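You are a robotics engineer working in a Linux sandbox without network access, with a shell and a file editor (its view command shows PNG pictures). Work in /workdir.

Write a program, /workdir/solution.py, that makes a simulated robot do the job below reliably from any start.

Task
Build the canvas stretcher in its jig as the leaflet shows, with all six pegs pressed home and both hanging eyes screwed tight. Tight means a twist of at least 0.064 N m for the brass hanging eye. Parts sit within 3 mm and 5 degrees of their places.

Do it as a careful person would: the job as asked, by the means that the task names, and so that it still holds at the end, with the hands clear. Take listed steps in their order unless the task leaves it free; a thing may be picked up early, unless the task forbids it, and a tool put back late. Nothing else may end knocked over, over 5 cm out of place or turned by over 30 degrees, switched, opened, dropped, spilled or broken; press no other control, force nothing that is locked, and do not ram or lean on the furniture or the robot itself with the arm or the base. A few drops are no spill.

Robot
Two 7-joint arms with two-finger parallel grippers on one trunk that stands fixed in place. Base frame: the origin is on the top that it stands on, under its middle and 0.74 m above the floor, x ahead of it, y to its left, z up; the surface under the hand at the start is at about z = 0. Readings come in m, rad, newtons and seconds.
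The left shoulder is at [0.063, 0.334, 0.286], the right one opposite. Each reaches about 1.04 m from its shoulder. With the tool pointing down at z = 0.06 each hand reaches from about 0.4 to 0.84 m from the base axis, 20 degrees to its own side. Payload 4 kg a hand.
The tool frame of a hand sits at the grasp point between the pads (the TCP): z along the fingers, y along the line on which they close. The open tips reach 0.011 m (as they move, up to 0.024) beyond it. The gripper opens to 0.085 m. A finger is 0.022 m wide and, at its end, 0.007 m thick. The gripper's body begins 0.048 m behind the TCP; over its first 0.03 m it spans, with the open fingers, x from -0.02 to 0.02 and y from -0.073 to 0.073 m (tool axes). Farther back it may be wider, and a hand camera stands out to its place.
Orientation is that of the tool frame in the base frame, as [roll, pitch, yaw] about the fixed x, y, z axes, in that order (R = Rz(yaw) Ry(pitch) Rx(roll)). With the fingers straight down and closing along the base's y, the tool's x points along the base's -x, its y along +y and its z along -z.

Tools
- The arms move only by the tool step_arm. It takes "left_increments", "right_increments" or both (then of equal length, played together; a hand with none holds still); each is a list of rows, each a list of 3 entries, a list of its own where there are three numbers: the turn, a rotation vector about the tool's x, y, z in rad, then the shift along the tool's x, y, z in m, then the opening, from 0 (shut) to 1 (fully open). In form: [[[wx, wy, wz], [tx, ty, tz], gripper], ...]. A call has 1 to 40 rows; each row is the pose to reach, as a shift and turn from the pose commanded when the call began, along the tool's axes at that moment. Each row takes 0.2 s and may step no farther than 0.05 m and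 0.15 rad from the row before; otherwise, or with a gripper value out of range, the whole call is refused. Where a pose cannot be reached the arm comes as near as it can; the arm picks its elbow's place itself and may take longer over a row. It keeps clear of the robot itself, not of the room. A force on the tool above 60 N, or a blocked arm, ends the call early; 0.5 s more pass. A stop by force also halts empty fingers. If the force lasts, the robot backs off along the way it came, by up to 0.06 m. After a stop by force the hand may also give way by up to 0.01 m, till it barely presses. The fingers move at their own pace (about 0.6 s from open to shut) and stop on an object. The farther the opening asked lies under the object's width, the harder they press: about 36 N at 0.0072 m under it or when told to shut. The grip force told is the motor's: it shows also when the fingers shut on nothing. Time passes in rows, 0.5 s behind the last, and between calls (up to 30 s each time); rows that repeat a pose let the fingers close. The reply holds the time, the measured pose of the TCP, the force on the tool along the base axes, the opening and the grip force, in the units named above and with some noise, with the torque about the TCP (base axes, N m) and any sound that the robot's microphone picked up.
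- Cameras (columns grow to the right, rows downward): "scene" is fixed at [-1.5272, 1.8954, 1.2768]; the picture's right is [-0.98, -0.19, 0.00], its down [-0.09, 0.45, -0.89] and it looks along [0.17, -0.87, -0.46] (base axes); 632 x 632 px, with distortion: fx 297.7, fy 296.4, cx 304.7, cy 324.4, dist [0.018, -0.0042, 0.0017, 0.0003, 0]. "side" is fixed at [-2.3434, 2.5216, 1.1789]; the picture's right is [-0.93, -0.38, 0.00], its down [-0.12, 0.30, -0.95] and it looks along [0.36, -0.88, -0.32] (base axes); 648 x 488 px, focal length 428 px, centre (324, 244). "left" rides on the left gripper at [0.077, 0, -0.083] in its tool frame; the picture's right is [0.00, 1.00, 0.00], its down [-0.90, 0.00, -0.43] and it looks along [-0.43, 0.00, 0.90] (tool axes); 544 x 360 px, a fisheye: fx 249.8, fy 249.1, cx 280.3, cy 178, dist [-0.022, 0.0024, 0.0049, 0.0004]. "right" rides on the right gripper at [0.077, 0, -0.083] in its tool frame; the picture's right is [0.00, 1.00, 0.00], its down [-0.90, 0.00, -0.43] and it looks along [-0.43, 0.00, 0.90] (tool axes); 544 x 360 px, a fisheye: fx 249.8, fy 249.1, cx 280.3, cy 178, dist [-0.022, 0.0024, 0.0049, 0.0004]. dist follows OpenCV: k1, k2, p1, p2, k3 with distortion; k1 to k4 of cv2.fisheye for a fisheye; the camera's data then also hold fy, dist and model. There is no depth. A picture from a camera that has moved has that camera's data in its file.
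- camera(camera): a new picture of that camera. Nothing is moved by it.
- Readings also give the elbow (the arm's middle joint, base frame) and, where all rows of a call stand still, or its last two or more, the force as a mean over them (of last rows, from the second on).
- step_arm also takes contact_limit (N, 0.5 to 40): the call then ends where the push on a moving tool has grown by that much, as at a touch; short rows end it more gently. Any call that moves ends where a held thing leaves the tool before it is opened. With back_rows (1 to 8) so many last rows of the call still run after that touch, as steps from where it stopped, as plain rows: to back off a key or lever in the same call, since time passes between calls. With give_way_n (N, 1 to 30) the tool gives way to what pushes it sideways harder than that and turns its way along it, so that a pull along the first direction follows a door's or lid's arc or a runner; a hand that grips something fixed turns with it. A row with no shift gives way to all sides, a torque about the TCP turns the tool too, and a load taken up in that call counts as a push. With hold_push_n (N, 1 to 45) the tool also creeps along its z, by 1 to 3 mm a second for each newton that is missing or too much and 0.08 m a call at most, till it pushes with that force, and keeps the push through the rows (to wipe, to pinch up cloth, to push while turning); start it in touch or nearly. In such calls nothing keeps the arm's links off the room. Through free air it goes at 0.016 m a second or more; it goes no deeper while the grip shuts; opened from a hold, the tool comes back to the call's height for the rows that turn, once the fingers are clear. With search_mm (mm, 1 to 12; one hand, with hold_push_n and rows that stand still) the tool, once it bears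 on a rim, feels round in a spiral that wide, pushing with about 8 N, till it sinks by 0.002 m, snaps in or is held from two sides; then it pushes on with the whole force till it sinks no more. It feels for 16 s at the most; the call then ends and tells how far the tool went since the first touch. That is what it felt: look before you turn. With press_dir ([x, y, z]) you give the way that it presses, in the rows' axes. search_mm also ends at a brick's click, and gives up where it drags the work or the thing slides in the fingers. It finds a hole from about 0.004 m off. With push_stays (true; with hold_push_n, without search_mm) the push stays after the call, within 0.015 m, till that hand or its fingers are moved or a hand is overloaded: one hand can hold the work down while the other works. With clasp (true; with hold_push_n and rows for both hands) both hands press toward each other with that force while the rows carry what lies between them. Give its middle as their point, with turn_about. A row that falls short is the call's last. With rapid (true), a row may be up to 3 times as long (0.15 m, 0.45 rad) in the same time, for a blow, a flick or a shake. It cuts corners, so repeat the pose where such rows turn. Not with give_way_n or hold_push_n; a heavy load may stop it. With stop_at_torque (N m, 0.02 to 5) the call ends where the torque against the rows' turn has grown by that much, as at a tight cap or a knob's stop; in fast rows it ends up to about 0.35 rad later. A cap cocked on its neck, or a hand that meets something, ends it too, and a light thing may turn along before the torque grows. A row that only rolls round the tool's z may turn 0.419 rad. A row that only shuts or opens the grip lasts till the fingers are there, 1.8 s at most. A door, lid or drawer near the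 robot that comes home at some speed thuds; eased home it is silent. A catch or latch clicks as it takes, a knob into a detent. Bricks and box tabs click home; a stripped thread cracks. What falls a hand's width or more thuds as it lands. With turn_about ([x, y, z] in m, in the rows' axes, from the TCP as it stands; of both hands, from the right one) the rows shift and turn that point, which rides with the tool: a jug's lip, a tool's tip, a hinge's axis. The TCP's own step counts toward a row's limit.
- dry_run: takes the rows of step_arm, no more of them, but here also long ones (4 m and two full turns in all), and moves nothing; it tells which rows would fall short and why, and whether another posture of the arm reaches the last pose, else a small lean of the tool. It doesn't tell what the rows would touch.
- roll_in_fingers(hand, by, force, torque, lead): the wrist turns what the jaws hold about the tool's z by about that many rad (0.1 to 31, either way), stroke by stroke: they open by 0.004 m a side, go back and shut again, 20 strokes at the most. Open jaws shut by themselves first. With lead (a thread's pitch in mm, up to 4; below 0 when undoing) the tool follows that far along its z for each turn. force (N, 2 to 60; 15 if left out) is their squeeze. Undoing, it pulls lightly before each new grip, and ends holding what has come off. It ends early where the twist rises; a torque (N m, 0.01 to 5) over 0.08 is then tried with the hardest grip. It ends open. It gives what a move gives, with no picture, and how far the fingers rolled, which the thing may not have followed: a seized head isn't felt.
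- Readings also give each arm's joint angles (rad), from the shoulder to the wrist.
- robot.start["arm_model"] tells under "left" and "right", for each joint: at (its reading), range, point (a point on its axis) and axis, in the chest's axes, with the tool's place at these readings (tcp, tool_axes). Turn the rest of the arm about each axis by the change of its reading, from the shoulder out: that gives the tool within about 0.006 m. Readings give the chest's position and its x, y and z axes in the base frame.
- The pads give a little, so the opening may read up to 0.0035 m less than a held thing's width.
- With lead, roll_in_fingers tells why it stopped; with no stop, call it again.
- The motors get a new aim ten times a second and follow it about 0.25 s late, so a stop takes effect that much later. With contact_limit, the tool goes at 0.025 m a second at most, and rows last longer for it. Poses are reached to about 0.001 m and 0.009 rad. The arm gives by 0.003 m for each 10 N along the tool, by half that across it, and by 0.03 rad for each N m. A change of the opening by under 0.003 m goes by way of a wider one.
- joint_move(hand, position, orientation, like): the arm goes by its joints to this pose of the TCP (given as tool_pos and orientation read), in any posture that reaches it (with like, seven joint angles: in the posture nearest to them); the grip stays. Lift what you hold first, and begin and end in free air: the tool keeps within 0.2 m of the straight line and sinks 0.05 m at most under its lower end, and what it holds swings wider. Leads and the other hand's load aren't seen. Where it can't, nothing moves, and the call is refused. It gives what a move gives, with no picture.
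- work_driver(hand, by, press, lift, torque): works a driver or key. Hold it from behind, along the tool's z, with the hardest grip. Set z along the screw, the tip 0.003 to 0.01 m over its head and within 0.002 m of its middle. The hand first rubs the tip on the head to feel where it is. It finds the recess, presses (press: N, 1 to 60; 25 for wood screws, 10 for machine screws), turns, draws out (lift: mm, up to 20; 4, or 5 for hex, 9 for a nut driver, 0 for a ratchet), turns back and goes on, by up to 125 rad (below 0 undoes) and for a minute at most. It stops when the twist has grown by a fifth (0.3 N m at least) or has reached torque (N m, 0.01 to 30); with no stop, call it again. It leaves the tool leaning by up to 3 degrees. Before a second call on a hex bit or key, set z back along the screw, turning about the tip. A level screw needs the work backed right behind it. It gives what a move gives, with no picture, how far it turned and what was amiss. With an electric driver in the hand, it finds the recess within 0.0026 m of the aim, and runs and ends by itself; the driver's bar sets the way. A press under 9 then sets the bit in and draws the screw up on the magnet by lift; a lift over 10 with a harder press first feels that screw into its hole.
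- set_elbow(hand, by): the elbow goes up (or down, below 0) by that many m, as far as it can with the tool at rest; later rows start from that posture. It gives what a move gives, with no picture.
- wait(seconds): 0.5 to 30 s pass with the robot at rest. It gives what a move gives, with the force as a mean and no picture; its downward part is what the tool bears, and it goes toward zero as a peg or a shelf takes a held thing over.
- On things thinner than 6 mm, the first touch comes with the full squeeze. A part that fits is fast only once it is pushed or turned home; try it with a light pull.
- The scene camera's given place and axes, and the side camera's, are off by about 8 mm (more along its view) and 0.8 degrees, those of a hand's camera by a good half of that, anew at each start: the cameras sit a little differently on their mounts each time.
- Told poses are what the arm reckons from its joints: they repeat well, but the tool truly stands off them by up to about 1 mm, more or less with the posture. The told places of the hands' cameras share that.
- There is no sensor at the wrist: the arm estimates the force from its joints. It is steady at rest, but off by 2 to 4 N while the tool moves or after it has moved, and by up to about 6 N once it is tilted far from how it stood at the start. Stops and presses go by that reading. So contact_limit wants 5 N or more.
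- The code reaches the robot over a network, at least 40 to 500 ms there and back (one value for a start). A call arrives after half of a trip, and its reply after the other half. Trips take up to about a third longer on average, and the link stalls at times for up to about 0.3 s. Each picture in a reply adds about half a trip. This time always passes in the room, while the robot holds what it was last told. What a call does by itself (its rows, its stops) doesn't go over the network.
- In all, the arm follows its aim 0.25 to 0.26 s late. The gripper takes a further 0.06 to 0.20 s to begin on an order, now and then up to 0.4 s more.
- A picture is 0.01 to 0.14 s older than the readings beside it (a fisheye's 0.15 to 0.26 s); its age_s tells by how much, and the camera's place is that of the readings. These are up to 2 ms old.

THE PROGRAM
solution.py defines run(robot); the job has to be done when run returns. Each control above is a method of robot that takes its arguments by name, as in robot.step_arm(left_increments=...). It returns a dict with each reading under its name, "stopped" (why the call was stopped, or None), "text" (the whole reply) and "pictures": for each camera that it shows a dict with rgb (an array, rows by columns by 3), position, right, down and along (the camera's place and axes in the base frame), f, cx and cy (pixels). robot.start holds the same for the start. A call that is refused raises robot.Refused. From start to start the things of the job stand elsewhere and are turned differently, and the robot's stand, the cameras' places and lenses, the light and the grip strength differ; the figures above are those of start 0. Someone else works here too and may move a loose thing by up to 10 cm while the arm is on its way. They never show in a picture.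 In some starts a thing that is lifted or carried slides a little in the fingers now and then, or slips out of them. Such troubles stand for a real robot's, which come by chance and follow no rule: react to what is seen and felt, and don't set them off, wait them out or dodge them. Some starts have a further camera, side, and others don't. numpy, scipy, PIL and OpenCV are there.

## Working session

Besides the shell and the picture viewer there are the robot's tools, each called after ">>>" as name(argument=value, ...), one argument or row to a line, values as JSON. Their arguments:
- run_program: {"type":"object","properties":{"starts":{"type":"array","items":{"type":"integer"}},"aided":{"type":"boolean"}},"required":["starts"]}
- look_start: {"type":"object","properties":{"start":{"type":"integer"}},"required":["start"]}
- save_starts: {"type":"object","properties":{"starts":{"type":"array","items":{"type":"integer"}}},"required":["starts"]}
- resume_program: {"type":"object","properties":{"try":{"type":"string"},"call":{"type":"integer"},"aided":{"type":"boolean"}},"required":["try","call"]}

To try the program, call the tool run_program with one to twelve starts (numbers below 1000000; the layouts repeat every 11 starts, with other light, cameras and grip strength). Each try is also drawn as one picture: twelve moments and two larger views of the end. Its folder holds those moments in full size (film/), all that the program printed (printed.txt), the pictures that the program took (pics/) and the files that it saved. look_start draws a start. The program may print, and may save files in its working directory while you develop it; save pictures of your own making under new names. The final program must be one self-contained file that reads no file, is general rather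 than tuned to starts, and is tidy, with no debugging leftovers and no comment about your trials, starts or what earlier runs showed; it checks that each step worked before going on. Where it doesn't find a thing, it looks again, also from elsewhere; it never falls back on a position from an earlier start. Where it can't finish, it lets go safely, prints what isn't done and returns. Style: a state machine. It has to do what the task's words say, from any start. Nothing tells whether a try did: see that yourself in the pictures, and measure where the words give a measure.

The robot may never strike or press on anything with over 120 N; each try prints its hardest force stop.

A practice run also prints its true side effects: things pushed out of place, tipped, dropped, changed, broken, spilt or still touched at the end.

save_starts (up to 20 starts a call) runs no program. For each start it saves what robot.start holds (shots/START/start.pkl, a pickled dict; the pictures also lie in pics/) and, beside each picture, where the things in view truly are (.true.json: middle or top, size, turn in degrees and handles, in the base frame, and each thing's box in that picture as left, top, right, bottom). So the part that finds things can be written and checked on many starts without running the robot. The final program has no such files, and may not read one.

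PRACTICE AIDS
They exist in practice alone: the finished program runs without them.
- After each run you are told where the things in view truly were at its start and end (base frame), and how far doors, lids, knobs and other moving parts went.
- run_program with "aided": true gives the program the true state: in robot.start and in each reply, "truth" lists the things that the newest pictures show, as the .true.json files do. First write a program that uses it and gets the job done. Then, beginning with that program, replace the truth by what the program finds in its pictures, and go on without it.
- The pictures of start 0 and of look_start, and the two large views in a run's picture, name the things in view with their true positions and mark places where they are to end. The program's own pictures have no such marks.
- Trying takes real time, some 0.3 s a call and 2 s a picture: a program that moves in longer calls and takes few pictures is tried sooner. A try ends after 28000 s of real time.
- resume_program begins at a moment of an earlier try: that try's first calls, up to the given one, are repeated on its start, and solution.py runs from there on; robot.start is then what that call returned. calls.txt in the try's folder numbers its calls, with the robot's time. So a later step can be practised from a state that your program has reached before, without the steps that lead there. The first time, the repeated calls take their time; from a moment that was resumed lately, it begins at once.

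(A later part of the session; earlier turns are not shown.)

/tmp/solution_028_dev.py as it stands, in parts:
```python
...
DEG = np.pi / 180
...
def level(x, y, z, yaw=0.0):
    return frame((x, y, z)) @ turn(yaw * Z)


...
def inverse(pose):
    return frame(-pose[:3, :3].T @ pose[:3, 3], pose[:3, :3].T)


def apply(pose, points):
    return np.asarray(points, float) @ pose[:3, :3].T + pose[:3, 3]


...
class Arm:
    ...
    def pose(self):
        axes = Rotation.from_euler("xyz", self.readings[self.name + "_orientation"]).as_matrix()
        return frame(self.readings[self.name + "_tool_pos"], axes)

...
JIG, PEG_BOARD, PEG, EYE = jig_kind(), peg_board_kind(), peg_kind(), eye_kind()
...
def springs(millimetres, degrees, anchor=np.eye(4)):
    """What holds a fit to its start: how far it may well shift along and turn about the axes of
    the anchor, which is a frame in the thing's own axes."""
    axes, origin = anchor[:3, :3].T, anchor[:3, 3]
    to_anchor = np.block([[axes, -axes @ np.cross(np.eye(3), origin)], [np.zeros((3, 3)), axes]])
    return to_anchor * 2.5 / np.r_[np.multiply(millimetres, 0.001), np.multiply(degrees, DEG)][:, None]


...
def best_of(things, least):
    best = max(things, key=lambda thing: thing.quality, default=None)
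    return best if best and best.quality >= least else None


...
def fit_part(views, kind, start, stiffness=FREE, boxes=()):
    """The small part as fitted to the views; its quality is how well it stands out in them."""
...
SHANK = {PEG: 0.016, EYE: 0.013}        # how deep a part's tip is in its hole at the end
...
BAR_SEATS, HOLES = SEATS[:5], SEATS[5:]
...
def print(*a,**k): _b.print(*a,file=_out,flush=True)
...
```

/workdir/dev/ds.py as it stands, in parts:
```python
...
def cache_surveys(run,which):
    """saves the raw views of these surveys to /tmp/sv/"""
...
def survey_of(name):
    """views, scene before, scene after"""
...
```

```bash
cd /workdir && cat dev/s1_geometry.py dev/s2_arm.py
```

```text
"""Builds the canvas stretcher in its jig: long bars, short bars, brace, six pegs, two hanging eyes.

The job is a state machine (class Job, at the end). It rests on three layers: a model of the arms
that plans clear paths, hand cameras that calibrate themselves, and finders that fit the shapes of
the parts to the pictures. Lengths are in metres, angles in radians, poses are 4 x 4 matrices.
"""
import contextlib
import itertools
from dataclasses import dataclass, field

import cv2
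import numpy as np
from scipy.ndimage import gaussian_filter1d, maximum_filter
from scipy.optimize import least_squares
from scipy.spatial.transform import Rotation

# ------------------------------------------------------------------------------------- geometry

X, Y, Z = np.eye(3)
DEG = np.pi / 180


def unit(v):
    v = np.asarray(v, float)
    return v / (np.linalg.norm(v, axis=-1, keepdims=True) + 1e-12)


def frame(origin=(0, 0, 0), axes=np.eye(3)):
    pose = np.eye(4)
    pose[:3, :3], pose[:3, 3] = axes, origin
    return pose


def turn(rotvec):
    return frame(axes=Rotation.from_rotvec(rotvec).as_matrix())


def level(x, y, z, yaw=0.0):
    return frame((x, y, z)) @ turn(yaw * Z)


def along(origin, z_axis, y_hint):
    """The frame at origin with this z axis, and its y axis as near to the hint as it can be."""
    z = unit(z_axis)
    x = unit(np.cross(y_hint, z))
    return frame(origin, np.array([x, np.cross(z, x), z]).T)


def inverse(pose):
    return frame(-pose[:3, :3].T @ pose[:3, 3], pose[:3, :3].T)


def apply(pose, points):
    return np.asarray(points, float) @ pose[:3, :3].T + pose[:3, 3]


def moved(pose, offset):
    """The pose shifted along the base axes."""
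    return frame(offset) @ pose


def raised(poses, height):
    return moved(poses, height * Z)


def rotvec_of(axes):
    return Rotation.from_matrix(axes).as_rotvec()


def between(a, b, t):
    """The pose at the share t of the straight way from a to b."""
    step = inverse(a) @ b
    return a @ frame(t * step[:3, 3]) @ turn(t * rotvec_of(step[:3, :3]))


def distance(a, b):
    return float(np.linalg.norm(a[:3, 3] - b[:3, 3]))


def swing_between(a, b):
    return float(np.linalg.norm(rotvec_of(a[:3, :3].T @ b[:3, :3])))


def angle(u, v):
    return float(np.arccos(np.clip(unit(u) @ unit(v), -1, 1)))


def heading(direction):
    return float(np.arctan2(direction[1], direction[0]))


def compass(yaw):
    return np.array([np.cos(yaw), np.sin(yaw), 0.0])


def grid(*values):
    return np.array(list(itertools.product(*values)), float)


@dataclass(eq=False)
class Box:
    pose: np.ndarray
    half: tuple

    def distance(self, points):
        """Signed distance of the points from the box."""
        out = np.abs((points - self.pose[:3, 3]) @ self.pose[:3, :3]) - self.half
        return np.linalg.norm(np.maximum(out, 0), axis=-1) + np.minimum(out.max(-1), 0)

    def hides(self, eye, points, margin=-0.001):
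        """Which of the sight lines from the eye to the points pass through the box, grown by the margin."""
        start, half = (eye - self.pose[:3, 3]) @ self.pose[:3, :3], np.array(self.half) + margin
        way = (points - eye) @ self.pose[:3, :3] + 1e-12
        low, high = (-half - start) / way, (half - start) / way
        enter, leave = np.minimum(low, high).max(-1), np.maximum(low, high).min(-1)
        return (enter < leave) & (enter < 1) & (leave > 0)

    def corners(self):
        return apply(self.pose, grid(*[(-h, h) for h in self.half]))

    @property
    def top(self):
        return self.pose[2, 3] + np.abs(self.pose[2, :3]) @ self.half


def slab(pose, xs, ys, zs):
    """The box that spans these ranges in the axes of the pose."""
    spans = np.array([xs, ys, zs], float)
    return Box(pose @ frame(spans.mean(1)), np.abs(spans[:, 1] - spans[:, 0]) / 2)


class Trouble(Exception):
    """A step did not work; the state machine gets the hand clear and decides what comes next."""


class NoWay(Trouble):
    """The working arm has no posture or no path for a move."""


class Surprise(Trouble):
    """The bench is not as it was known, so it has to be surveyed again."""


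# ------------------------------------------------------------------------------------- the arms

FULL_GAP = 0.085
FINGER_HALF_WIDTH = 0.011
JOINT_MARGIN = np.array([0.05, 0.05, 0.05, 0.03, 0.05, 0.04, 0.06])
LEAST_ELBOW_BEND = 0.3
COLUMN_RADIUS = 0.048
TOUCH_FORCE = 6
POLE = [slab(np.eye(4), (-0.2, 0.025), (-0.025, 0.025), (0, 0.9)),
        slab(np.eye(4), (-0.09, 0.078), (-0.055, 0.055), (0, 0.115))]


def tip_reach(gap):
    """How far the finger tips stand beyond the TCP: they swing forward as they close."""
    link = 0.057
    return 0.024 - link + np.sqrt(link ** 2 - (gap / 2 - 0.005) ** 2)


def finger_points(gap):
    """Points on the outside of both finger ends, in the tool frame."""
    rows = [(x, side * (gap / 2 + back * thickness), tip_reach(gap) - depth)
            for depth, thickness in ((0, 0.007), (0.004, 0.007), (0.009, 0.008), (0.015, 0.012),
                                     (0.024, 0.013), (0.034, 0.014))
            for x in np.linspace(-FINGER_HALF_WIDTH, FINGER_HALF_WIDTH, 4)
            for back in (0, 1) for side in (-1, 1)]
    return np.array(rows)


def hand_balls(gap, tips=True):
    """The hand from its finger tips to the wrist, as rows of x, y, z, radius in the tool frame."""
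    tip = tip_reach(gap)
    one_side = [(0, gap / 2 + 0.008, tip - 0.044, 0.014), (0, gap / 2 + 0.018, tip - 0.056, 0.017),
                (0, 0.044 + 0.17 * gap, -0.062, 0.019), (0, 0.05 + 0.08 * gap, -0.078, 0.019),
                (0, 0.014, -0.076, 0.03), (0.06, 0.024, -0.155, 0.026)]
    if tips:
        one_side += [(x, gap / 2 + 0.004, tip - depth, 0.006)
                     for x in (-0.006, 0.006) for depth in (0.005, 0.022)]
    balls = [(x, side * y, z, r) for x, y, z, r in one_side for side in (-1, 1)]
    balls += [(0, 0, z, 0.04) for z in np.arange(-0.12, -0.29, -0.032)]
    balls += [(-0.038, 0, -0.102, 0.027), (0.082, 0, -0.101, 0.022), (0.052, 0, -0.118, 0.012)]
    return np.array(balls)


def place_balls(poses, balls):
    return balls[:, :3] @ poses[:, :3, :3].transpose(0, 2, 1) + poses[:, None, :3, 3]


def box_clearance(centres, radii, boxes):
    """For each set of balls, the least gap to any of the boxes."""
    least = np.full(len(centres), 1.0)
    for box in boxes:
        least = np.minimum(least, (box.distance(centres) - radii).min(1))
    return least


def ball_clearance(centres, radii, others, other_radii):
    """For each set of balls, the least gap to its (or the one) set of other balls."""
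    squares = ((centres ** 2).sum(-1)[..., None] + (others ** 2).sum(-1)[..., None, :]
               - 2 * centres @ np.swapaxes(others, -1, -2))
    return (np.sqrt(np.maximum(squares, 0)) - radii[:, None] - other_radii).min((1, 2))


class Chain:
    """Kinematics of one arm; every method takes a batch of postures."""

    LINK_RADII = np.array([0.058] * 8 + [0.048] * 6)

    def __init__(self, model, chest):
        self.rest = np.array(model["at"])
        self.low, self.high = np.array(model["range"]).T + [JOINT_MARGIN, -JOINT_MARGIN]
        self.low[3] = LEAST_ELBOW_BEND
        self.points = np.array(model["point"]) + chest
        self.axes = unit(model["axis"])
        self.tool = frame(model["tcp"] + chest, Rotation.from_matrix(np.array(model["tool_axes"]).T).as_matrix())
        self.foot = self.points[0] * [1, 1, 0]
        self.column = grid([self.foot[0]], [self.foot[1]], np.linspace(0, self.points[1, 2], 13), [COLUMN_RADIUS])

    def forward(self, postures):
        """Tool poses, and a point on and the direction of each joint's axis."""
        change = np.atleast_2d(postures) - self.rest
        poses = np.tile(np.eye(4), (len(change), 1, 1))
        points, axes = np.zeros((2, len(change), 7, 3))
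        for j, (point, axis) in enumerate(zip(self.points, self.axes)):
            points[:, j] = poses[:, :3, :3] @ point + poses[:, :3, 3]
            axes[:, j] = poses[:, :3, :3] @ axis
            twist = np.zeros((4, 4))
            twist[:3, :3] = np.cross(np.eye(3), axis)
            twist[:3, 3] = np.cross(point, axis)
            a = change[:, j, None, None]
            poses = poses @ (np.eye(4) + np.sin(a) * twist + (1 - np.cos(a)) * (twist @ twist))
        return poses @ self.tool, points, axes

    def solve(self, goals, seeds, rounds=25):
        """Postures near the seeds that reach the goals, and which of them do."""
        postures = np.clip(seeds, self.low, self.high)
        for _ in range(rounds):
            poses, points, axes = self.forward(postures)
            error = np.c_[goals[:, :3, 3] - poses[:, :3, 3],
                          0.3 * rotvec_of(goals[:, :3, :3] @ poses[:, :3, :3].transpose(0, 2, 1))]
            reached = np.linalg.norm(error, axis=1) < 0.001
            if reached.all():
                break
            slopes = np.concatenate([np.cross(axes, poses[:, None, :3, 3] - points), 0.3 * axes], 2)
            for _ in range(2):
                square = slopes.transpose(0, 2, 1) @ slopes + 1e-4 * np.eye(6)
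                step = (slopes @ np.linalg.solve(square, error[..., None]))[..., 0]
                slopes[((postures >= self.high) & (step > 0)) | ((postures <= self.low) & (step < 0))] = 0
            step /= np.maximum(1, np.abs(step).max(1, keepdims=True) / 0.4)
            postures = np.clip(postures + step, self.low, self.high)
        return postures, reached

    def links(self, points):
        """Centres of the balls that stand for the upper arm and the forearm."""
        shoulder, elbow, wrist = points[:, 1, None], points[:, 3, None], points[:, 5, None]
        return np.concatenate([shoulder + np.linspace(0, 1, 8)[:, None] * (elbow - shoulder),
                               elbow + np.linspace(1 / 6, 1, 6)[:, None] * (wrist - elbow)], 1)

    def body(self, posture):
        """The column, the links and the open hand as rows of x, y, z, radius."""
        poses, points, _ = self.forward(posture)
        hand = hand_balls(FULL_GAP)
        return np.r_[self.column, np.c_[self.links(points)[0], self.LINK_RADII], np.c_[place_balls(poses, hand)[0], hand[:, 3]]]

    def seeds(self, goals, count):
        """For each goal, rough elbow-up postures that face it, with elbow and wrist varied."""
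        wrists = goals[:, :3, 3] - 0.3 * goals[:, :3, 2] - self.points[1]
        facing = np.arctan2(wrists[:, 1], wrists[:, 0]) * np.sign(self.axes[0, 2])
        spread = np.random.default_rng(0).uniform(-1, 1, (count, 7))
        seeds = np.tile([0, 0.6, 0, 1.6, 0, 0.9, 0] + spread * [0.3, 0.3, 1.3, 0.4, 1.2, 0.7, 2.8], (len(goals), 1, 1))
        seeds[..., 0] += facing[:, None]
        return seeds


class Planner:
    """Finds postures and joint paths for one arm that keep clear of the robot and of the room."""

    TRAVEL_MARGIN = 0.012
    MARGIN = 0.008

    def __init__(self, arm, other, boxes, gap, load=None):
        """load: balls (in the tool frame) of what the hand carries."""
        self.arm, self.chain, self.boxes = arm, arm.chain, boxes
        self.tall = [box for box in boxes if box.top > 0.08]
        self.carrying = load is not None
        self.balls = hand_balls(gap) if load is None else np.r_[hand_balls(gap), load]
        robot = np.r_[arm.chain.column, other.chain.body(other.posture)]
        self.robot, self.robot_radii = robot[:, :3], robot[:, 3]

    def body_clearance(self, poses, points):
        """The least gap from the arm to the robot itself, and from its links to the room."""
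        hand, links, radii = place_balls(poses, self.balls), self.chain.links(points), self.balls[:, 3]
        own = len(self.chain.column)
        gaps = [ball_clearance(hand, radii, self.robot, self.robot_radii),
                ball_clearance(hand, radii, links[:, :6], Chain.LINK_RADII[:6]),
                ball_clearance(links, Chain.LINK_RADII, self.robot[own:], self.robot_radii[own:]) - 0.015,
                box_clearance(np.concatenate([hand, links], 1), np.r_[radii, Chain.LINK_RADII], POLE),
                box_clearance(links, Chain.LINK_RADII, self.tall) - 0.01,
                (links[..., 2] - Chain.LINK_RADII).min(1) - 0.07]
        return np.min(gaps, 0)

    def clearance(self, postures):
        poses, points, _ = self.chain.forward(postures)
        hand, radii = place_balls(poses, self.balls), self.balls[:, 3]
        return np.min([self.body_clearance(poses, points), box_clearance(hand, radii, self.boxes),
                       (hand[..., 2] - radii).min(1)], 0)

    def hand_clearance(self, poses, gaps):
        """The least gap from the hand alone to what is low, true to the finger tips, and beyond the
        margin to what is tall."""
        whole, body = hand_balls(max(gaps)), hand_balls(max(gaps), tips=False)
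        centres, columns = place_balls(poses, whole), slice(2 * len(self.chain.column))
        least = np.minimum(ball_clearance(centres, whole[:, 3], self.robot[columns], self.robot_radii[columns]),
                           box_clearance(centres, whole[:, 3], self.tall + POLE)) - self.MARGIN
        tips = place_balls(poses, np.vstack([finger_points(gap) for gap in gaps]))
        for points, radii in ((tips, 0), (place_balls(poses, body), body[:, 3] + 0.003)):
            least = np.minimum(least, (points[..., 2] - radii).min(1))
            for box in self.boxes:
                if box.distance(points[:, ::7]).min() < np.max(radii) + 0.04:
                    alive = least > 0
                    least[alive] = np.minimum(least[alive], box_clearance(points[alive], radii, [box]))
        return least

    def postures(self, starts, ends=None, near=None, count=10):
        """For each start pose, the best posture from which the tool can go straight on to the end
        pose, and its cost (infinite where there is none). Where room is scarce, it tries more seeds."""
        if not len(starts):
            return np.zeros((0, 7)), np.zeros(0)
        near = self.arm.posture if near is None else near
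        seeds = self.chain.seeds(starts, count)
        seeds[:, 0] = near
        postures, good = self.chain.solve(np.repeat(starts, count, 0), seeds.reshape(-1, 7))
        index = np.flatnonzero(good)
        cost = np.full(len(postures), np.inf)
        if len(index):
            first = last = postures[index]
            room = self.clearance(first)
            fine = room > self.MARGIN
            if ends is not None:
                last, reached = self.chain.solve(ends[index // count], first, 12)
                poses, points, _ = self.chain.forward(last)
                room = np.minimum(room, self.body_clearance(poses, points))
                steady = np.abs(last - first).max(1) < 0.8 + swing_between(starts[0], ends[0])
                fine &= reached & steady & (room > self.MARGIN)
            slack = np.min([np.minimum(q - self.chain.low, self.chain.high - q) for q in (first, last)], 0)
            costs = (0.3 * np.abs(first - near).max(1) + 0.05 * np.abs(first - near).sum(1)
                     + np.exp(-slack / 0.08).sum(1) + np.exp(-room / 0.012)
                     + 0.5 * np.maximum(np.abs(first[:, [2, 4]]) - 1.6, 0).sum(1)
                     + 2 * np.maximum(0.25 - last[:, 5], 0)
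                     + sum(4 * np.exp(-np.abs(first - posture).max(1) / 0.3) for posture in self.arm.shunned))
            cost[index] = np.where(fine, costs, np.inf)
            if not fine.any() and count < 30:
                return self.postures(starts, ends, near, 5 * count)
        best = cost.reshape(-1, count).argmin(1) + count * np.arange(len(starts))
        return postures[best], cost[best]

    def route(self, goal):
        """Postures to pass through on the way to the goal posture."""
        start = self.arm.posture
        ends = np.array([start, goal])
        end_room = np.minimum(self.clearance(ends), self.TRAVEL_MARGIN) - 0.002
        end_heights = self.chain.forward(ends)[0][:, 2, 3]

        def clear(a, b, ceiling=1.0):
            way = np.linspace(a, b, int(np.abs(b - a).max() / 0.025) + 2)
            away = np.abs(way[:, None] - ends).max(2)
            needed = np.minimum(self.TRAVEL_MARGIN, (end_room + 0.03 * away).min(1))
            tool = self.chain.forward(way)[0][:, :3, 3]
            sag = min(tool[0, 2], tool[-1, 2]) - tool[:, 2].min()
            bow = np.linalg.norm(tool - np.linspace(tool[0], tool[-1], len(tool)), axis=1).max()
            return (sag < 0.04 and bow < 0.15 and tool[:, 2].max() < ceiling
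                    and (self.clearance(way) > needed).all())

        for rise in (0.03, 0.07, 0.15) if self.carrying else (1.0,):
            ceiling = end_heights.max() + rise
            if clear(start, goal, ceiling):
                return [goal]
            for path in self.bowed_paths(start, goal, min(rise, 0.12) - 0.015):
                if all(clear(a, b, ceiling) for a, b in zip(path, path[1:])):
                    return self.shortened(path, lambda a, b: clear(a, b, ceiling))
        return self.shortened(self.random_path(start, goal, clear), clear)

    def bowed_paths(self, start, goal, rise):
        """Paths on which the tool keeps its attitude and bows up and aside from the straight line."""
        a, b = self.chain.forward([start, goal])[0]
        shares = np.linspace(0, 1, int(max(np.abs(goal - start).max() / 0.35, distance(a, b) / 0.08)) + 3)[1:-1]
        seeds = start + np.outer(shares, goal - start)
        swung = self.chain.forward(seeds)[0]
        aside = np.cross(Z, unit((b - a)[:3, 3] * [1, 1, 0]))
        for offset, up in itertools.product((0, 0.06, -0.06, 0.13, -0.13, 0.2, -0.2), (rise / 2, rise)):
            goals = [along((1 - t) * a[:3, 3] + t * b[:3, 3] + np.sin(np.pi * t) * offset * aside + up * Z,
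                           (1 - t) * a[:3, 2] + t * b[:3, 2], pose[:3, 1]) for t, pose in zip(shares, swung)]
            postures, reached = self.chain.solve(np.array(goals), seeds, 15)
            path = [start, *postures[reached], goal]
            if np.abs(np.diff(path, axis=0)).max() < 1.2:
                yield path

    def random_path(self, start, goal, clear):
        """Two trees of postures grow from both ends until they meet."""
        rng = np.random.default_rng(1)
        trees = [[[start]], [[goal]]]
        for attempt in range(400):
            middle = start + rng.random() * (goal - start)
            target = np.clip(middle + rng.normal(0, 0.3 + attempt / 400, 7), self.chain.low, self.chain.high)
            tips = []
            for tree in trees[::1 if attempt % 2 else -1]:
                branch = min(tree, key=lambda path: np.linalg.norm(path[-1] - target))
                while (step := np.abs(target - branch[-1]).max()) > 1e-9:
                    following = branch[-1] + (target - branch[-1]) * min(1, 0.5 / step)
                    if not clear(branch[-1], following):
                        break
                    branch = branch + [following]
                    tree.append(branch)
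                target = branch[-1]
                tips.append(branch)
            if np.allclose(tips[0][-1], tips[1][-1]):
                from_start, from_goal = tips[::1 if attempt % 2 else -1]
                return from_start + from_goal[-2::-1]
        raise NoWay(f"no clear path for the {self.arm.name} arm")

    @staticmethod
    def shortened(path, clear):
        """The path without its start and without the postures that it can do without."""
        kept, i = [], 0
        while i < len(path) - 1:
            i = next(j for j in range(len(path) - 1, i, -1) if j == i + 1 or clear(path[i], path[j]))
            kept.append(path[i])
        return kept


class Arm:
    """One arm with its gripper and camera: sends the calls and keeps track of what was commanded."""

    def __init__(self, robot, name, readings):
        self.robot, self.name, self.readings = robot, name, readings
        self.chain = Chain(robot.start["arm_model"][name], np.array(robot.start["chest position"]))
        self.aim = self.pose
        self.opening = self.gap
        self.camera_fix, self.cast = np.zeros(6), None
        self.shunned = []       # postures to which there was no way

    @property
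    def pose(self):
        axes = Rotation.from_euler("xyz", self.readings[self.name + "_orientation"]).as_matrix()
        return frame(self.readings[self.name + "_tool_pos"], axes)

    @property
    def posture(self):
        return np.array(self.readings[self.name + "_joint angles"])

    @property
    def gap(self):
        return self.readings[self.name + "_finger_gap"]

    @property
    def wrist_roll(self):
        """How far the last joint is turned about the tool's z."""
        return self.posture[6] * np.sign(self.chain.axes[6] @ self.chain.tool[:3, 2])

    def call(self, control, **arguments):
        try:
            reply = getattr(self.robot, control)(**arguments)
        except self.robot.Refused as refusal:
            raise NoWay(f"{control} was refused: {refusal}") from None
        self.readings.update(reply)
        return reply

    def go(self, *goals, step=0.02, rest=0, **options):
        """Straight through the goals, then still for so many rows. Returns what stopped it, if anything."""
        rows, last, opening = [], self.aim, float(np.clip(self.opening / FULL_GAP, 0, 1))
        for goal in goals:
            count = int(max(distance(last, goal) / step, swing_between(last, goal) / 0.14)) + 1
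            for share in np.arange(1, count + 1) / count:
                row = inverse(self.aim) @ between(last, goal, share)
                rows.append([rotvec_of(row[:3, :3]).tolist(), row[:3, 3].tolist(), opening])
            last = goal
        reply = self.call("step_arm", **{self.name + "_increments": rows + rows[-1:] * rest}, **options)
        limited = "out of reach" in reply["text"]
        self.aim = self.pose if reply["stopped"] or limited or "hold_push_n" in options else last
        if limited and not reply["stopped"] and (distance(self.pose, last) > 0.003 or swing_between(self.pose, last) > 0.05):
            raise NoWay(f"the {self.name} arm is at the end of its reach")
        return reply["stopped"]

    def touch_down(self, goal, beyond=0.0, force=TOUCH_FORCE):
        """Gently down to the goal or beyond, or till it touches. Returns how far above the goal it ends.
        The joints' friction can pass for a touch, so a very early stop is tried once more."""
        for _ in range(2):
            start = self.pose
            stopped = self.go(raised(goal, -beyond), step=max(0.002, distance(self.aim, goal) / 25), contact_limit=force)
            height = self.pose[2, 3] - goal[2, 3]
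            if not stopped or force > TOUCH_FORCE or (distance(start, self.pose) > 0.0012 and height < 0.015):
                break
        return height

    def rise(self, height):
        with contextlib.suppress(NoWay):
            return self.go(raised(self.aim, height))

    def roll(self, by):
        with contextlib.suppress(NoWay):
            self.go(self.aim @ turn(by / 2 * Z), self.aim @ turn(by * Z))

    def settle(self, goal, within=0.0005, swing=0.015, tries=2):
        """Goes to the goal and takes up what the joints leave over."""
        self.go(goal, rest=1)
        for _ in range(tries):
            if distance(self.pose, goal) < within and swing_between(self.pose, goal) < swing:
                break
            self.go(between(self.aim, self.aim @ inverse(self.pose) @ goal, 0.7), rest=1)

    def set_gap(self, gap):
        if gap != self.opening:
            self.opening = gap
            self.go(self.aim)

    def swing(self, posture, pose=None):
        """By the joints to the posture, or to the pose in the posture nearest to it."""
        pose = self.chain.forward(posture)[0][0] if pose is None else pose
        reply = self.call("joint_move", hand=self.name, position=pose[:3, 3].tolist(), like=posture.tolist(),
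                          orientation=Rotation.from_matrix(pose[:3, :3]).as_euler("xyz").tolist())
        self.aim = self.pose if reply["stopped"] else pose
        if reply["stopped"]:
            raise Trouble(reply["stopped"])

    def travel(self, planner, posture, pose=None):
        try:
            *waypoints, last = planner.route(posture)
            for waypoint in waypoints:
                self.swing(waypoint)
            self.swing(last, pose)
        except NoWay:
            self.shunned.append(posture)
            raise
```

```bash
cd /workdir && cat dev/s7_grasps.py; ls runs | tail -30
```

```text
# ------------------------------------------------------------------------------------- grasps

HOVER = 0.05            # how far above a grasp the hand looks at it
ABOVE_SEAT = 0.085      # how far above its seat a bar is looked at
ABOVE_HOLE = 0.022      # how far above the frame a small part's tip is looked at
TOUCH = 0.002           # finger tips may come down on what is under them, so they are checked this much higher
DRAG = 0.04             # how far a thing is dragged that cannot be gripped where it lies
RELEASE = 0.011         # how much wider than a thing the jaws open to let it go
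LYING_HEIGHT = {PEG: 0.008, EYE: 0.003}     # of the place where a lying part is gripped
LYING_TILT = 97 * DEG                       # of an eye, which rests on its ring and its collar
EYE_SLANT = 35 * DEG                        # an eye that slants more from the fingers gives way as it goes in
LEANS = np.arange(-60, 61, 10) * DEG        # of the tool, about the line on which its jaws close
TIPPED = 50 * DEG                           # a bar on its side that is tipped so far falls upright
FULL_TURN = np.arange(-180, 180, 30) * DEG
DOWN = turn(np.pi * Y)


@dataclass(eq=False)
class Grasp:
    thing: Thing
    pose: np.ndarray                # of the tool, as the jaws shut
    width: float                    # between the shut jaws
    cost: float
    gap: float = FULL_GAP           # between the jaws on their way down
    arm: Arm = None
    posture: np.ndarray = None      # of the arm, hovering above the thing
    seat: Thing = None              # where the thing goes; None if it has to be laid aside first

    @property
    def held(self):
        return self.thing.carried(inverse(self.pose))


def tight(clearance, scale=0.0025):
    """The cost of passing so closely."""
    return np.where(clearance > 0.0004, 1.5 * np.exp(-np.maximum(clearance, 0) / scale) + 3 * (clearance < 0.0012), np.inf)


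def awkward(spots, arm):
    """How far the spots lie from where this arm or its twin, whichever is nearer, is most nimble."""
    return np.abs(np.linalg.norm(np.abs(spots) - np.abs(arm.chain.foot), axis=1) - 0.47)


def bar_grasps(bar):
    """Tool poses across the bar, beside its middle so that the camera sees that, and their costs."""
    top = bar.kind.size[2]
    heights = top - np.array([min(0.013, bar.centre[2] + top / 2 - 0.0075), 0.008]) + tip_reach(bar.kind.width)
    options = grid((-0.06, -0.045, -0.027, 0, 0.027, 0.045, 0.06), (0, np.pi))
    poses = np.array([[bar.pose @ level(x, 0, height, yaw) @ DOWN for height in heights] for x, yaw in options])
    camera_side = np.sign(options[:, :1] * np.cos(options[:, 1:]))
    return poses, 30 * np.abs(np.abs(options[:, :1]) - 0.027) - 0.1 * camera_side + [0, 2.5]


def pad_grasps(contacts, jaw_axes, width, floor):
    """Tool poses (attitudes by places on the pads) whose pads close on the contacts, with the
    finger tips no lower than the floor, and their costs."""
    attitudes = np.array([along(contacts.mean(0), jaws[2] * jaws - Z, jaws) @ turn(lean * Y)
                          for jaws in jaw_axes for lean in LEANS]).reshape(-1, 4, 4)
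    pads = grid(np.arange(-0.012, 0.0121, 0.0015), (0.007, 0.004, 0.002, 0, -0.002))
    poses = attitudes[:, None] @ np.array([frame((x, 0, bite - tip_reach(width))) for x, bite in pads])
    poses[..., 2, 3] = np.maximum(poses[..., 2, 3], floor - (poses[..., 2, :3] @ finger_points(width).T).min(-1))
    on_pads = (contacts - poses[..., None, :3, 3]) @ poses[..., :3, :3]
    margins = np.minimum(FINGER_HALF_WIDTH - np.abs(on_pads[..., 0]), tip_reach(width) - on_pads[..., 2])
    costs = (4 * np.exp(-np.maximum(margins, 0) / 0.0022).mean(-1) + 0.6 * (1 + poses[..., 2, 2])
             + 1.5 * np.abs(poses[..., 2, 1]))
    return poses, np.where((margins > 0.0015).mean(-1) > 0.6, costs, np.inf)


def lies_flat(part):
    """Whether it is an eye that lies with its ring about level."""
    return part.kind is EYE and abs(part.pose[2, 1]) > np.cos(17 * DEG)


def askew(held):
    """Whether it is an eye that has to be righted in the fingers before it can go in."""
    return held.kind is EYE and angle(held.pose[:3, 2], -Z) > EYE_SLANT


def cross_grasps(part, direct):
    """Grasps on a peg's head or across an eye's ring; direct ones leave the shank free to go in."""
    kind, axis = part.kind, part.pose[:3, 2]
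    if kind is PEG:
        normal, first, spread = axis, unit(np.cross(axis, Z + 1e-6 * X)), (-0.004, 0, 0.004)
    else:
        normal, first, spread = Z if lies_flat(part) else part.pose[:3, 1], part.pose[:3, 0], (0,)
    jaw_axes = [apply(turn(spin * normal), first) for spin in np.arange(0, 360, 15) * DEG]
    poses, costs = pad_grasps(apply(part.pose, np.outer(np.add(kind.hold, spread), Z)),
                              [jaws for jaws in jaw_axes if abs(jaws[2]) < 0.5 and abs(jaws @ axis) < 0.75],
                              kind.width, part.bottom)
    corners = grid((-FINGER_HALF_WIDTH, FINGER_HALF_WIDTH), (-kind.width, kind.width), [tip_reach(kind.width)], [1])
    on_part = inverse(part.pose) @ poses
    corners = on_part[..., :3, :] @ corners.T
    slant = np.arccos(np.clip(-on_part[..., 2, 2], -1, 1))
    shank_free, skew = corners[..., 2, :].min(-1) > SET_IN[kind] + 0.0005, np.abs(on_part[..., 2, 1])
    off_middle = np.abs(((kind.hold * Z - on_part[..., :3, 3]) * on_part[..., :3, 0]).sum(-1))
    if not direct:
        overhang = (unit(on_part[..., None, :2, 2]) @ corners[..., :2, :]).max((-2, -1)) - LYING_HEIGHT[kind]
        costs += np.where(np.abs(slant - np.pi / 2) < 65 * DEG, (slant - np.pi / 2) ** 2 + 200 * np.maximum(overhang, 0), np.inf)
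    elif kind is PEG:
        camera_low = np.maximum(-on_part[..., 2, 0] - 0.35, 0)
        costs += np.where(shank_free & (slant < 80 * DEG), slant ** 2 + 4 * camera_low, np.inf)
    else:
        can_be_righted = (on_part[..., 2, 0] > 0) & (skew < 0.2) & (slant < 110 * DEG)
        costs += np.where((off_middle < 0.007) & np.where(slant > EYE_SLANT, can_be_righted, shank_free),
                          2 * np.minimum(slant, EYE_SLANT) ** 2, np.inf)
    return poses, costs + 1.5 * skew + 400 * (kind is EYE) * np.maximum(off_middle - 0.004, 0)


def lengthwise_grasps(part):
    """Grasps on both ends of a lying part."""
    axis, length = part.pose[:3, 2], part.kind.size[2]
    contacts = apply(part.pose, np.outer((0.002, part.kind.hold), Z))
    contacts[:, 2] = part.centre[2] - abs(axis[2]) * length / 2 + 0.001
    jaw_axes = [compass(heading(axis) + yaw * DEG) for yaw in (0, 180, -12, 12, 168, 192) if abs(axis[2]) < 0.3]
    poses, costs = pad_grasps(contacts, jaw_axes, length, part.bottom)
    off_middle = ((part.centre - poses[..., :3, 3]) * poses[..., :3, 1]).sum(-1)
    poses[..., :3, 3] += off_middle[..., None] * poses[..., :3, 1]
    return poses, costs + 2 * np.abs(poses[..., :3, 0] @ axis)


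def resting(scene, part):
    """The part as it has to stand or lie on something flat, and a box for what it rests on."""
    _, normal, axis = part.pose[:3, :3].T
    if abs(axis[2]) > np.cos((22 if part.kind is PEG else 12) * DEG):
        axis = np.sign(axis[2]) * Z
    elif lies_flat(part):
        axis, normal = compass(heading(axis)) + np.cos(LYING_TILT) * Z, Z
    part = Thing(part.kind, along(part.centre, axis, normal) @ frame(-part.kind.size[2] / 2 * Z), part.quality)
    sunk = 0 if scene.in_board(part) else np.clip(-scene.gap_under(part), 0, 0.004)
    part.pose = raised(part.pose, max(sunk, -part.bottom))
    return part, slab(frame(part.centre * [1, 1, 0]), (-0.05, 0.05), (-0.05, 0.05), (-0.01, max(0, part.bottom - 0.001)))


def load_of(held):
    """A few balls that stand for the held thing."""
    if held.kind in SHANK:
        return np.c_[apply(held.pose, np.outer((0.005, 0.014, held.kind.hold), Z)), (0.005, 0.006, held.kind.width / 2)]
    return held.balls


def seat_goals(scene, held, seat):
    """Tool poses that put the held thing at its seat (a small part with its tip on the hole), and
    their costs: the camera should have the frame in view."""
    place = scene.place(seat).pose
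    if held.kind not in SHANK:
        return np.array([place @ turn(yaw * Z) @ inverse(held.pose) for yaw in (0, np.pi)]), np.zeros(2)
    goals = np.array([place @ level(0, 0, SHANK[held.kind], yaw) @ inverse(held.pose) for yaw in np.arange(0, 360, 20) * DEG])
    inward = unit((scene.jig.pose - place)[:2, 3])
    return goals, 0.4 * (held.kind is PEG) * (1 - unit(goals[:, :2, 0]) @ inward)


def release_poses(held, width):
    """Tool poses that bring the held thing down on the origin till it or a finger touches, and their
    costs: how far a small part has yet to fall. A bar on its side is tipped so that it falls upright."""
    if held.kind not in SHANK:
        tool = turn(TIPPED * held.carried(DOWN).pose[:3, 0]) @ DOWN
        bar = held.carried(tool)
        lowest = np.r_[bar.boxes[0].corners(), apply(tool, finger_points(width + RELEASE))][:, 2].min()
        return np.array([moved(tool, -np.r_[bar.centre[:2], lowest])]), np.zeros(1)
    tools, falls = [], []
    for lean in LEANS:
        tool = turn(lean * Y) @ DOWN
        part = held.carried(tool)
        lowest = min(part.bottom, apply(tool, finger_points(width))[:, 2].min())
        stands = held.kind is PEG and part.pose[2, 2] > np.cos(6 * DEG)
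        tools.append(moved(tool, -np.r_[part.centre[:2], lowest]))
        falls.append(part.bottom - lowest if stands else part.centre[2] - lowest - LYING_HEIGHT[held.kind])
    return np.array(tools), 300 * np.array(falls) + 0.5 * np.abs(LEANS)


def aside_goals(scene, arm, held, width, start):
    """Tool poses that lay the held thing on a free spot of the bench near the start, and their costs."""
    spots, boxes = floor_points((0.2, -0.6), (0.66, 0.5), 0, 0.03).reshape(-1, 3), scene.boxes() + scene.leaflet_cover()
    cramped = np.maximum(0.08 + held.kind.size.max() / 4 - np.min([box.distance(spots) for box in boxes], 0), 0)
    ways = np.linalg.norm(spots - start, axis=1) + 8 * cramped + 2 * awkward(spots, arm)
    tools, falls = release_poses(held, width)
    leans = {*np.argsort(falls)[:2], len(tools) // 2}
    spot, lean, yaws = np.int32(grid(np.argsort(ways)[:4], leans, range(0, 360, 45))).T
    goals = np.array([level(*at, yaw * DEG) for at, yaw in zip(spots[spot], yaws)]) @ tools[lean]
    head_outward = ((goals @ held.pose)[:, :3, 2] * unit(spots[spot] - arm.chain.foot)).sum(1)
    load = load_of(held)
    room = box_clearance(place_balls(goals, load), load[:, 3], boxes + POLE)
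    return goals, ways[spot] + falls[lean] + tight(room - 0.005, 0.01) + 2 * (held.kind is PEG) * (1 + head_outward)


def carry_goals(scene, planner, held, width, seat, start):
    """Where the tool may take the held thing, at its seat or else at a free spot: the poses above
    it, their costs, and the lowest poses there."""
    if seat:
        goals, costs = seat_goals(scene, held, seat)
        lowest = raised(goals, -SET_IN.get(held.kind, 0))
        # A bar waits beside its seat, where it does not hide the seat's fences.
        hover = ABOVE_HOLE * Z if held.kind in SHANK else ABOVE_SEAT * Z + (scene.jig.centre - scene.place(seat).centre) * [0.7, 0.7, 0]
    else:
        goals, costs = aside_goals(scene, planner.arm, held, width, start)
        hover, lowest = HOVER * Z, goals
    costs = costs + tight(planner.hand_clearance(raised(lowest, TOUCH), (width, width + RELEASE)), 0.004)
    fitting = np.isfinite(costs)
    return moved(goals[fitting], hover), costs[fitting], lowest[fitting]


def in_line(held):
    """The held eye, turned about the line between the pads till it points along the fingers."""
    return Thing(EYE, along(apply(held.pose, EYE.hold * Z), -Z, X) @ frame(-EYE.hold * Z))


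def righting_paths(jig_pose, held):
    """Paths of the tool that turn an eye, gripped lying, in line with the fingers: its tip rests on
    a side of the brace while its ring is brought over the tip, then the hand comes upright."""
    slant, ring = angle(held.pose[:3, 2], -Z), apply(held.pose, EYE.hold * Z)
    tilt, lean = min(slant, 50 * DEG), max(slant - 50 * DEG, 0)
    stages = [(0.005, 0.03, tilt, lean), (0.005, -0.004, tilt, lean)]
    stages += [(0, -0.004 * share, tilt * share, lean) for share in (1, 2 / 3, 1 / 3, 0)]
    stages += [(0, 0, 0, lean / 2), (0, 0, 0, 0), (0.005, 0, 0, 0), (0.005, 0.03, 0, 0)]
    path = np.array([frame((-back, 0, up)) @ turn(-tilt * Y) @ frame(EYE.hold * Z) @ turn((tilt + lean) * Y) @ DOWN @ frame(-ring)
                     for back, up, tilt, lean in stages])
    return np.array([jig_pose @ level(x, side * (BRACE.width / 2 + 0.0018), FRAME_TOP - 0.008, -side * np.pi / 2) @ path
                     for side in (-1, 1) for x in (0, -0.04, 0.04)])


def righting_way(scene, planner, held):
    """Which of the righting paths is the best, its first pose and the posture there; or None."""
    paths = righting_paths(scene.jig.pose, held)
    postures, costs = planner.postures(paths[:, 0], paths[:, -2])
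    costs += [tight(planner.hand_clearance(path, [EYE.width]).min()) for path in paths]
    best = costs.argmin()
    return (best, paths[best, 0], postures[best]) if np.isfinite(costs[best]) else None


def fitting_grasps(planner, thing, poses, costs, width, spares):
    """For each attitude, the cheapest of its grasps that the hand has room for and the arm can reach."""
    fits, usable = np.full((len(spares), *costs.shape), np.inf), np.isfinite(costs)
    for fit, spare in zip(fits, spares if usable.any() else ()):
        room = planner.hand_clearance(raised(poses[usable], TOUCH), (width, width + spare))
        fit[usable] = costs[usable] + tight(room) + tight(spare / 2)
    grasps = []
    for attitude in np.flatnonzero(np.isfinite(fits).any((0, 2))):
        spare, pad = np.unravel_index(fits[:, attitude].argmin(), fits[:, attitude].shape)
        grasps.append(Grasp(thing, poses[attitude, pad], width, fits[spare, attitude, pad], width + spares[spare], planner.arm))
    if grasps:
        tools = np.array([grasp.pose for grasp in grasps])
        for grasp, posture, cost in zip(grasps, *planner.postures(raised(tools, HOVER), tools, count=6)):
            grasp.posture, grasp.cost = posture, grasp.cost + cost
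    return [grasp for grasp in grasps if np.isfinite(grasp.cost)]


def plan_grasp(scene, arm, other, thing, direct, failed=()):
    """The best grasp with which this arm can bring the thing to a seat (direct) or lay it aside, or
    None. It keeps away from the tool poses of grasps that failed."""
    kind, boxes = thing.kind, scene.boxes(thing)
    if kind in SHANK:
        thing, floor = resting(scene, thing)
        planner = Planner(arm, other, boxes + [floor], kind.width + 0.014)
        grasps = fitting_grasps(planner, thing, *cross_grasps(thing, direct), kind.width, (0.014, 0.008))
        if not direct:
            grasps += fitting_grasps(planner, thing, *lengthwise_grasps(thing), kind.size[2], (0.012, 0.007))
    else:
        planner = Planner(arm, other, boxes, kind.width + 0.02)
        grasps = fitting_grasps(planner, thing, *bar_grasps(thing), kind.width, (0.02, 0.013, 0.009, 0.006))
    for grasp, pose in itertools.product(grasps, failed):
        grasp.cost += 2 * np.exp(-distance(grasp.pose, pose) / 0.03 - swing_between(grasp.pose, pose) / 0.4)
    complete = []
    for grasp in sorted(grasps, key=lambda grasp: grasp.cost)[:12]:
        carrying = Planner(arm, other, boxes, grasp.width, load_of(grasp.held))
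        righted = direct and askew(grasp.held)
        if righted and not righting_way(scene, carrying, grasp.held):
            continue
        held = in_line(grasp.held) if righted else grasp.held
        for seat in scene.free_seats(kind) if direct else [None]:
            hovers, costs, ends = carry_goals(scene, carrying, held, grasp.width, seat, thing.centre)
            cost = np.min(costs + carrying.postures(hovers, ends, grasp.posture, count=6)[1], initial=np.inf)
            if np.isfinite(cost):
                grasp.seat, grasp.cost = seat, grasp.cost + cost
                complete.append(grasp)
                break
        if len(complete) == 4:
            break
    return min(complete, key=lambda grasp: grasp.cost, default=None)


def plan_drag(scene, planner, thing):
    """The level shift that gives the thing most room, the tool poses that set the shut finger tips
    on its top for that (behind the top of a peg, which may roll), and their costs."""
    balls, ways = thing.balls, DRAG * np.array([compass(yaw) for yaw in FULL_TURN])
    walls = [box for box in planner.boxes + scene.leaflet_cover() + POLE if box.top > thing.bottom + 0.005]
    room = sum(np.minimum(box_clearance(balls[:, :3] + share * ways[:, None], balls[:, 3], walls), 0.03) for share in (0.2, 0.6, 1))
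    way = ways[np.argmax(room - 0.2 * awkward(thing.centre + ways, planner.arm))]
    tops = balls[:, :3] + balls[:, 3:] * Z
    top = tops[tops[:, 2].argmax()] if thing.kind in SHANK else apply(thing.pose, thing.kind.size[2] * Z)
    options = grid(FULL_TURN, (0, -0.5, 0.5, -1, 1), (0, 0.004, 0.008, 0.012))
    poses = np.array([level(*(top - behind * unit(way)), yaw) @ turn(lean * Y)
                      @ frame((-np.sign(lean) * FINGER_HALF_WIDTH, 0, tip_reach(0))) @ DOWN for yaw, lean, behind in options])
    leans, leading = np.abs(options[:, 1]), (place_balls(poses, finger_points(0)[:16]) - top) @ unit(way)
    room = np.min([planner.hand_clearance(moved(poses, shift), [0]) for shift in (0 * way, way)], 0)
    costs = leans + tight(room) + 150 * (np.maximum(leading.max(1) + 0.004, 0) if thing.kind is PEG else options[:, 2])
    return way, poses[np.isfinite(costs)], costs[np.isfinite(costs)]
023_start43
024_start35
025_start44
025_start46
025_start49
025_start52
026_start53
026_start54
026_start55
026_start56
026_start57
026_start58
026_start59
026_start60
026_start61
026_start62
026_start63
027_start54
028_start64
028_start65
028_start66
028_start67
028_start68
028_start69
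028_start70
028_start71
028_start72
028_start73
028_start74
028_start75
```

```bash
cd /workdir && cat dev/py dev/ed.py dev/proxy.py; for s in 64 65 66 67 68 69 70 71 72 73 74 75; do echo start$s $(grep -a -E "^    filled" runs/028_start$s/out.txt | awk -F'done' '{n=split($2,a,","); printf "%d ", n}') '|' $(grep -a -E "^== survey" runs/028_start$s/out.txt | awk '{printf "%s ", $6}'); done; ls /tmp/sv | head -50; df -h /workdir /tmp | cat; du -sh runs
```

```text
#!/bin/bash
export OMP_NUM_THREADS=1 OPENBLAS_NUM_THREADS=1; rm -f /tmp/m.png; PYTHONPATH=/workdir/dev:$PYTHONPATH exec python3 "$@"
def sub(f,a,b):
    f='/workdir/dev/'+f; s=open(f).read(); assert s.count(a)==1,(f,a,s.count(a)); open(f,'w').write(s.replace(a,b))
# ---- development harness (not part of the final program)
import pickle as _pickle, time as _time, traceback as _tb, builtins as _b
_out=open('out.txt','w'); _t0=_time.time()
def print(*a,**k): _b.print(*a,file=_out,flush=True)
class _Proxy:
    def __init__(s,r):
        s._r=r; s.start=r.start; s.Refused=r.Refused; s._log=[('start',{},dict(r.start))]; s._n=0; s._st=dict(r.start)
    def __getattr__(s,name):
        def f(**k):
            s._n+=1
            try: r=getattr(s._r,name)(**k)
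            except s.Refused as e:
                print('  #%d'%s._n,name,'REFUSED',e,str(k)[:400]); raise
            rr=dict(r)
            if name=='camera' and '_T' in globals(): _T[:]=r.get('truth') or []; _ALL.append(list(_T))
            if 'left_tool_pos' in r: s._st={a:b for a,b in r.items() if a not in('pictures','text','truth')}
            else: rr['state']=s._st
            s._log.append((name,k,rr))
            h=k.get('hand') or k.get('camera') or ('left' if 'left_increments' in k else 'right' if 'right_increments' in k else getattr(s,'_h','right'))
            s._h=h
            opts={a:round(b,3) if isinstance(b,float) else b for a,b in k.items() if a not in('hand','left_increments','right_increments','like','position','orientation')}
            if name=='wait': pass
            elif 'left_tool_pos' in r:
                print('  #%d'%s._n,name,h[0],opts or '','t',r['time_s'],r[h+'_tool_pos'],'F',r[h+'_ft_force'],'M',r[h+'_moment'],'gap',r[h+'_finger_gap'],r[h+'_grip_force'])
            else: print('  #%d'%s._n,name,h[0],'pic %d'%(sum(n=='camera' for n,_,_ in s._log)-1) if name=='camera' else '')
            known=('time_s','left_','right_','chest','left joints allow','right joints allow','taken','every row')
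            for l in r['text'].split('\n'):
                if not l.startswith(known): print('     >>',l[:230])
            return r
        return f
_run=run
def run(robot):
    p=_Proxy(robot)
    try: _run(p)
    except Exception:
        print(_tb.format_exc()); _b.print(_tb.format_exc()[-600:])
    finally:
        if '_JOB' in globals() and _JOB: _b.print('done %d/13 t=%d'%(len(_JOB[0].scene.done),p._st['time_s']),'; '.join(_TROUBLES)[:400])
        for n,k,r in p._log:
            if n=='start': r['pictures']={a:b for a,b in r['pictures'].items() if a in('left','right')}
        _pickle.dump(p._log,open('log.pkl','wb')); print('real time',round(_time.time()-_t0),'cpu',round(_time.process_time()))
start64 1 | 0
start65 1 5 10 | 0 182 414
start66 1 1 3 3 3 | 0 55 177 254 327
start67 1 6 | 0 236
start68 1 5 | 0 202
start69 1 1 12 12 | 0 83 561 638
start70 1 3 6 | 0 143 291
start71 1 | 0
start72 1 3 | 0 121
start73 1 | 0
start74 1 8 | 0 302
start75 1 | 0
022_start43_632.pkl
022_start43_78.pkl
023_start35_129.pkl
023_start35_171.pkl
023_start35_87.pkl
023_start41_445.pkl
023_start41_530.pkl
023_start41_587.pkl
023_start41_651.pkl
023_start43_1081.pkl
023_start43_227.pkl
023_start43_277.pkl
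023_start43_485.pkl
023_start43_569.pkl
023_start43_651.pkl
023_start43_726.pkl
023_start43_800.pkl
023_start43_997.pkl
025_start44_0.pkl
025_start44_219.pkl
025_start44_284.pkl
025_start49_0.pkl
025_start49_322.pkl
025_start49_538.pkl
025_start49_736.pkl
025_start49_869.pkl
025_start52_0.pkl
025_start52_158.pkl
025_start52_601.pkl
025_start52_827.pkl
026_start54_0.pkl
026_start54_180.pkl
026_start54_363.pkl
026_start54_651.pkl
Filesystem      Size  Used Avail Use% Mounted on
/dev/vda        252G  9.1G   73G  12% /
/dev/vda        252G  9.1G   73G  12% /
7.0G	runs
```

```bash
cd /workdir && cat > /tmp/i1.py <<'E'
from ds import *
def proud(sc,views,hole):
    place,boxes=sc.place(hole),sc.boxes(hole)
    starts=[place.pose@level(0,0,0.002,yaw) for yaw in ([0] if hole.kind is PEG else np.arange(0,180,30)*DEG)]
    part=best_of([fit_part(views,hole.kind,s,springs((5,5,10),(3,3,60)),boxes) for s in starts],-1)
    *aside,p=apply(inverse(place.pose),apply(part.pose,SHANK[hole.kind]*Z))-SHANK[hole.kind]*Z
    return '%s q%.2f a%.1f p%.1f'%(hole.kind.name,part.quality,np.hypot(*aside)*1e3,p*1e3)
for run,calls in (('028_start69',(561,638)),('028_start65',(414,)),('028_start74',(302,))):
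    cache_surveys(run,calls)
    for c in calls:
        V,a,b=survey_of(f'{run}_{c}')
        print(run,c,[proud(b,V,h) for h in HOLES if h in b.done])
E
time dev/py /tmp/i1.py
```

```text
028_start69 561 ['peg q0.93 a1.1 p-0.8', 'peg q0.89 a0.5 p-1.6', 'peg q0.87 a0.9 p-1.1', 'peg q0.83 a0.8 p-2.2', 'peg q0.91 a0.9 p-0.8', 'peg q0.88 a1.0 p-1.4', 'eye q0.69 a0.2 p-2.6']
028_start69 638 ['peg q0.84 a1.5 p-0.4', 'peg q0.89 a0.6 p-1.5', 'peg q0.87 a0.9 p-0.5', 'peg q0.85 a0.7 p-1.9', 'peg q0.86 a1.0 p-1.3', 'peg q0.87 a0.4 p-1.2', 'eye q0.71 a0.8 p-2.3']
028_start65 414 ['peg q0.89 a0.4 p-1.2', 'peg q0.90 a0.9 p-1.1', 'peg q0.89 a0.5 p-0.9', 'peg q0.89 a1.0 p-1.5', 'peg q0.88 a0.7 p0.0']
028_start74 302 ['peg q0.90 a0.3 p-1.5', 'peg q0.87 a0.8 p-0.9', 'peg q0.89 a0.6 p-1.4']
real	0m14.742s
user	0m14.082s
sys	0m0.559s
```

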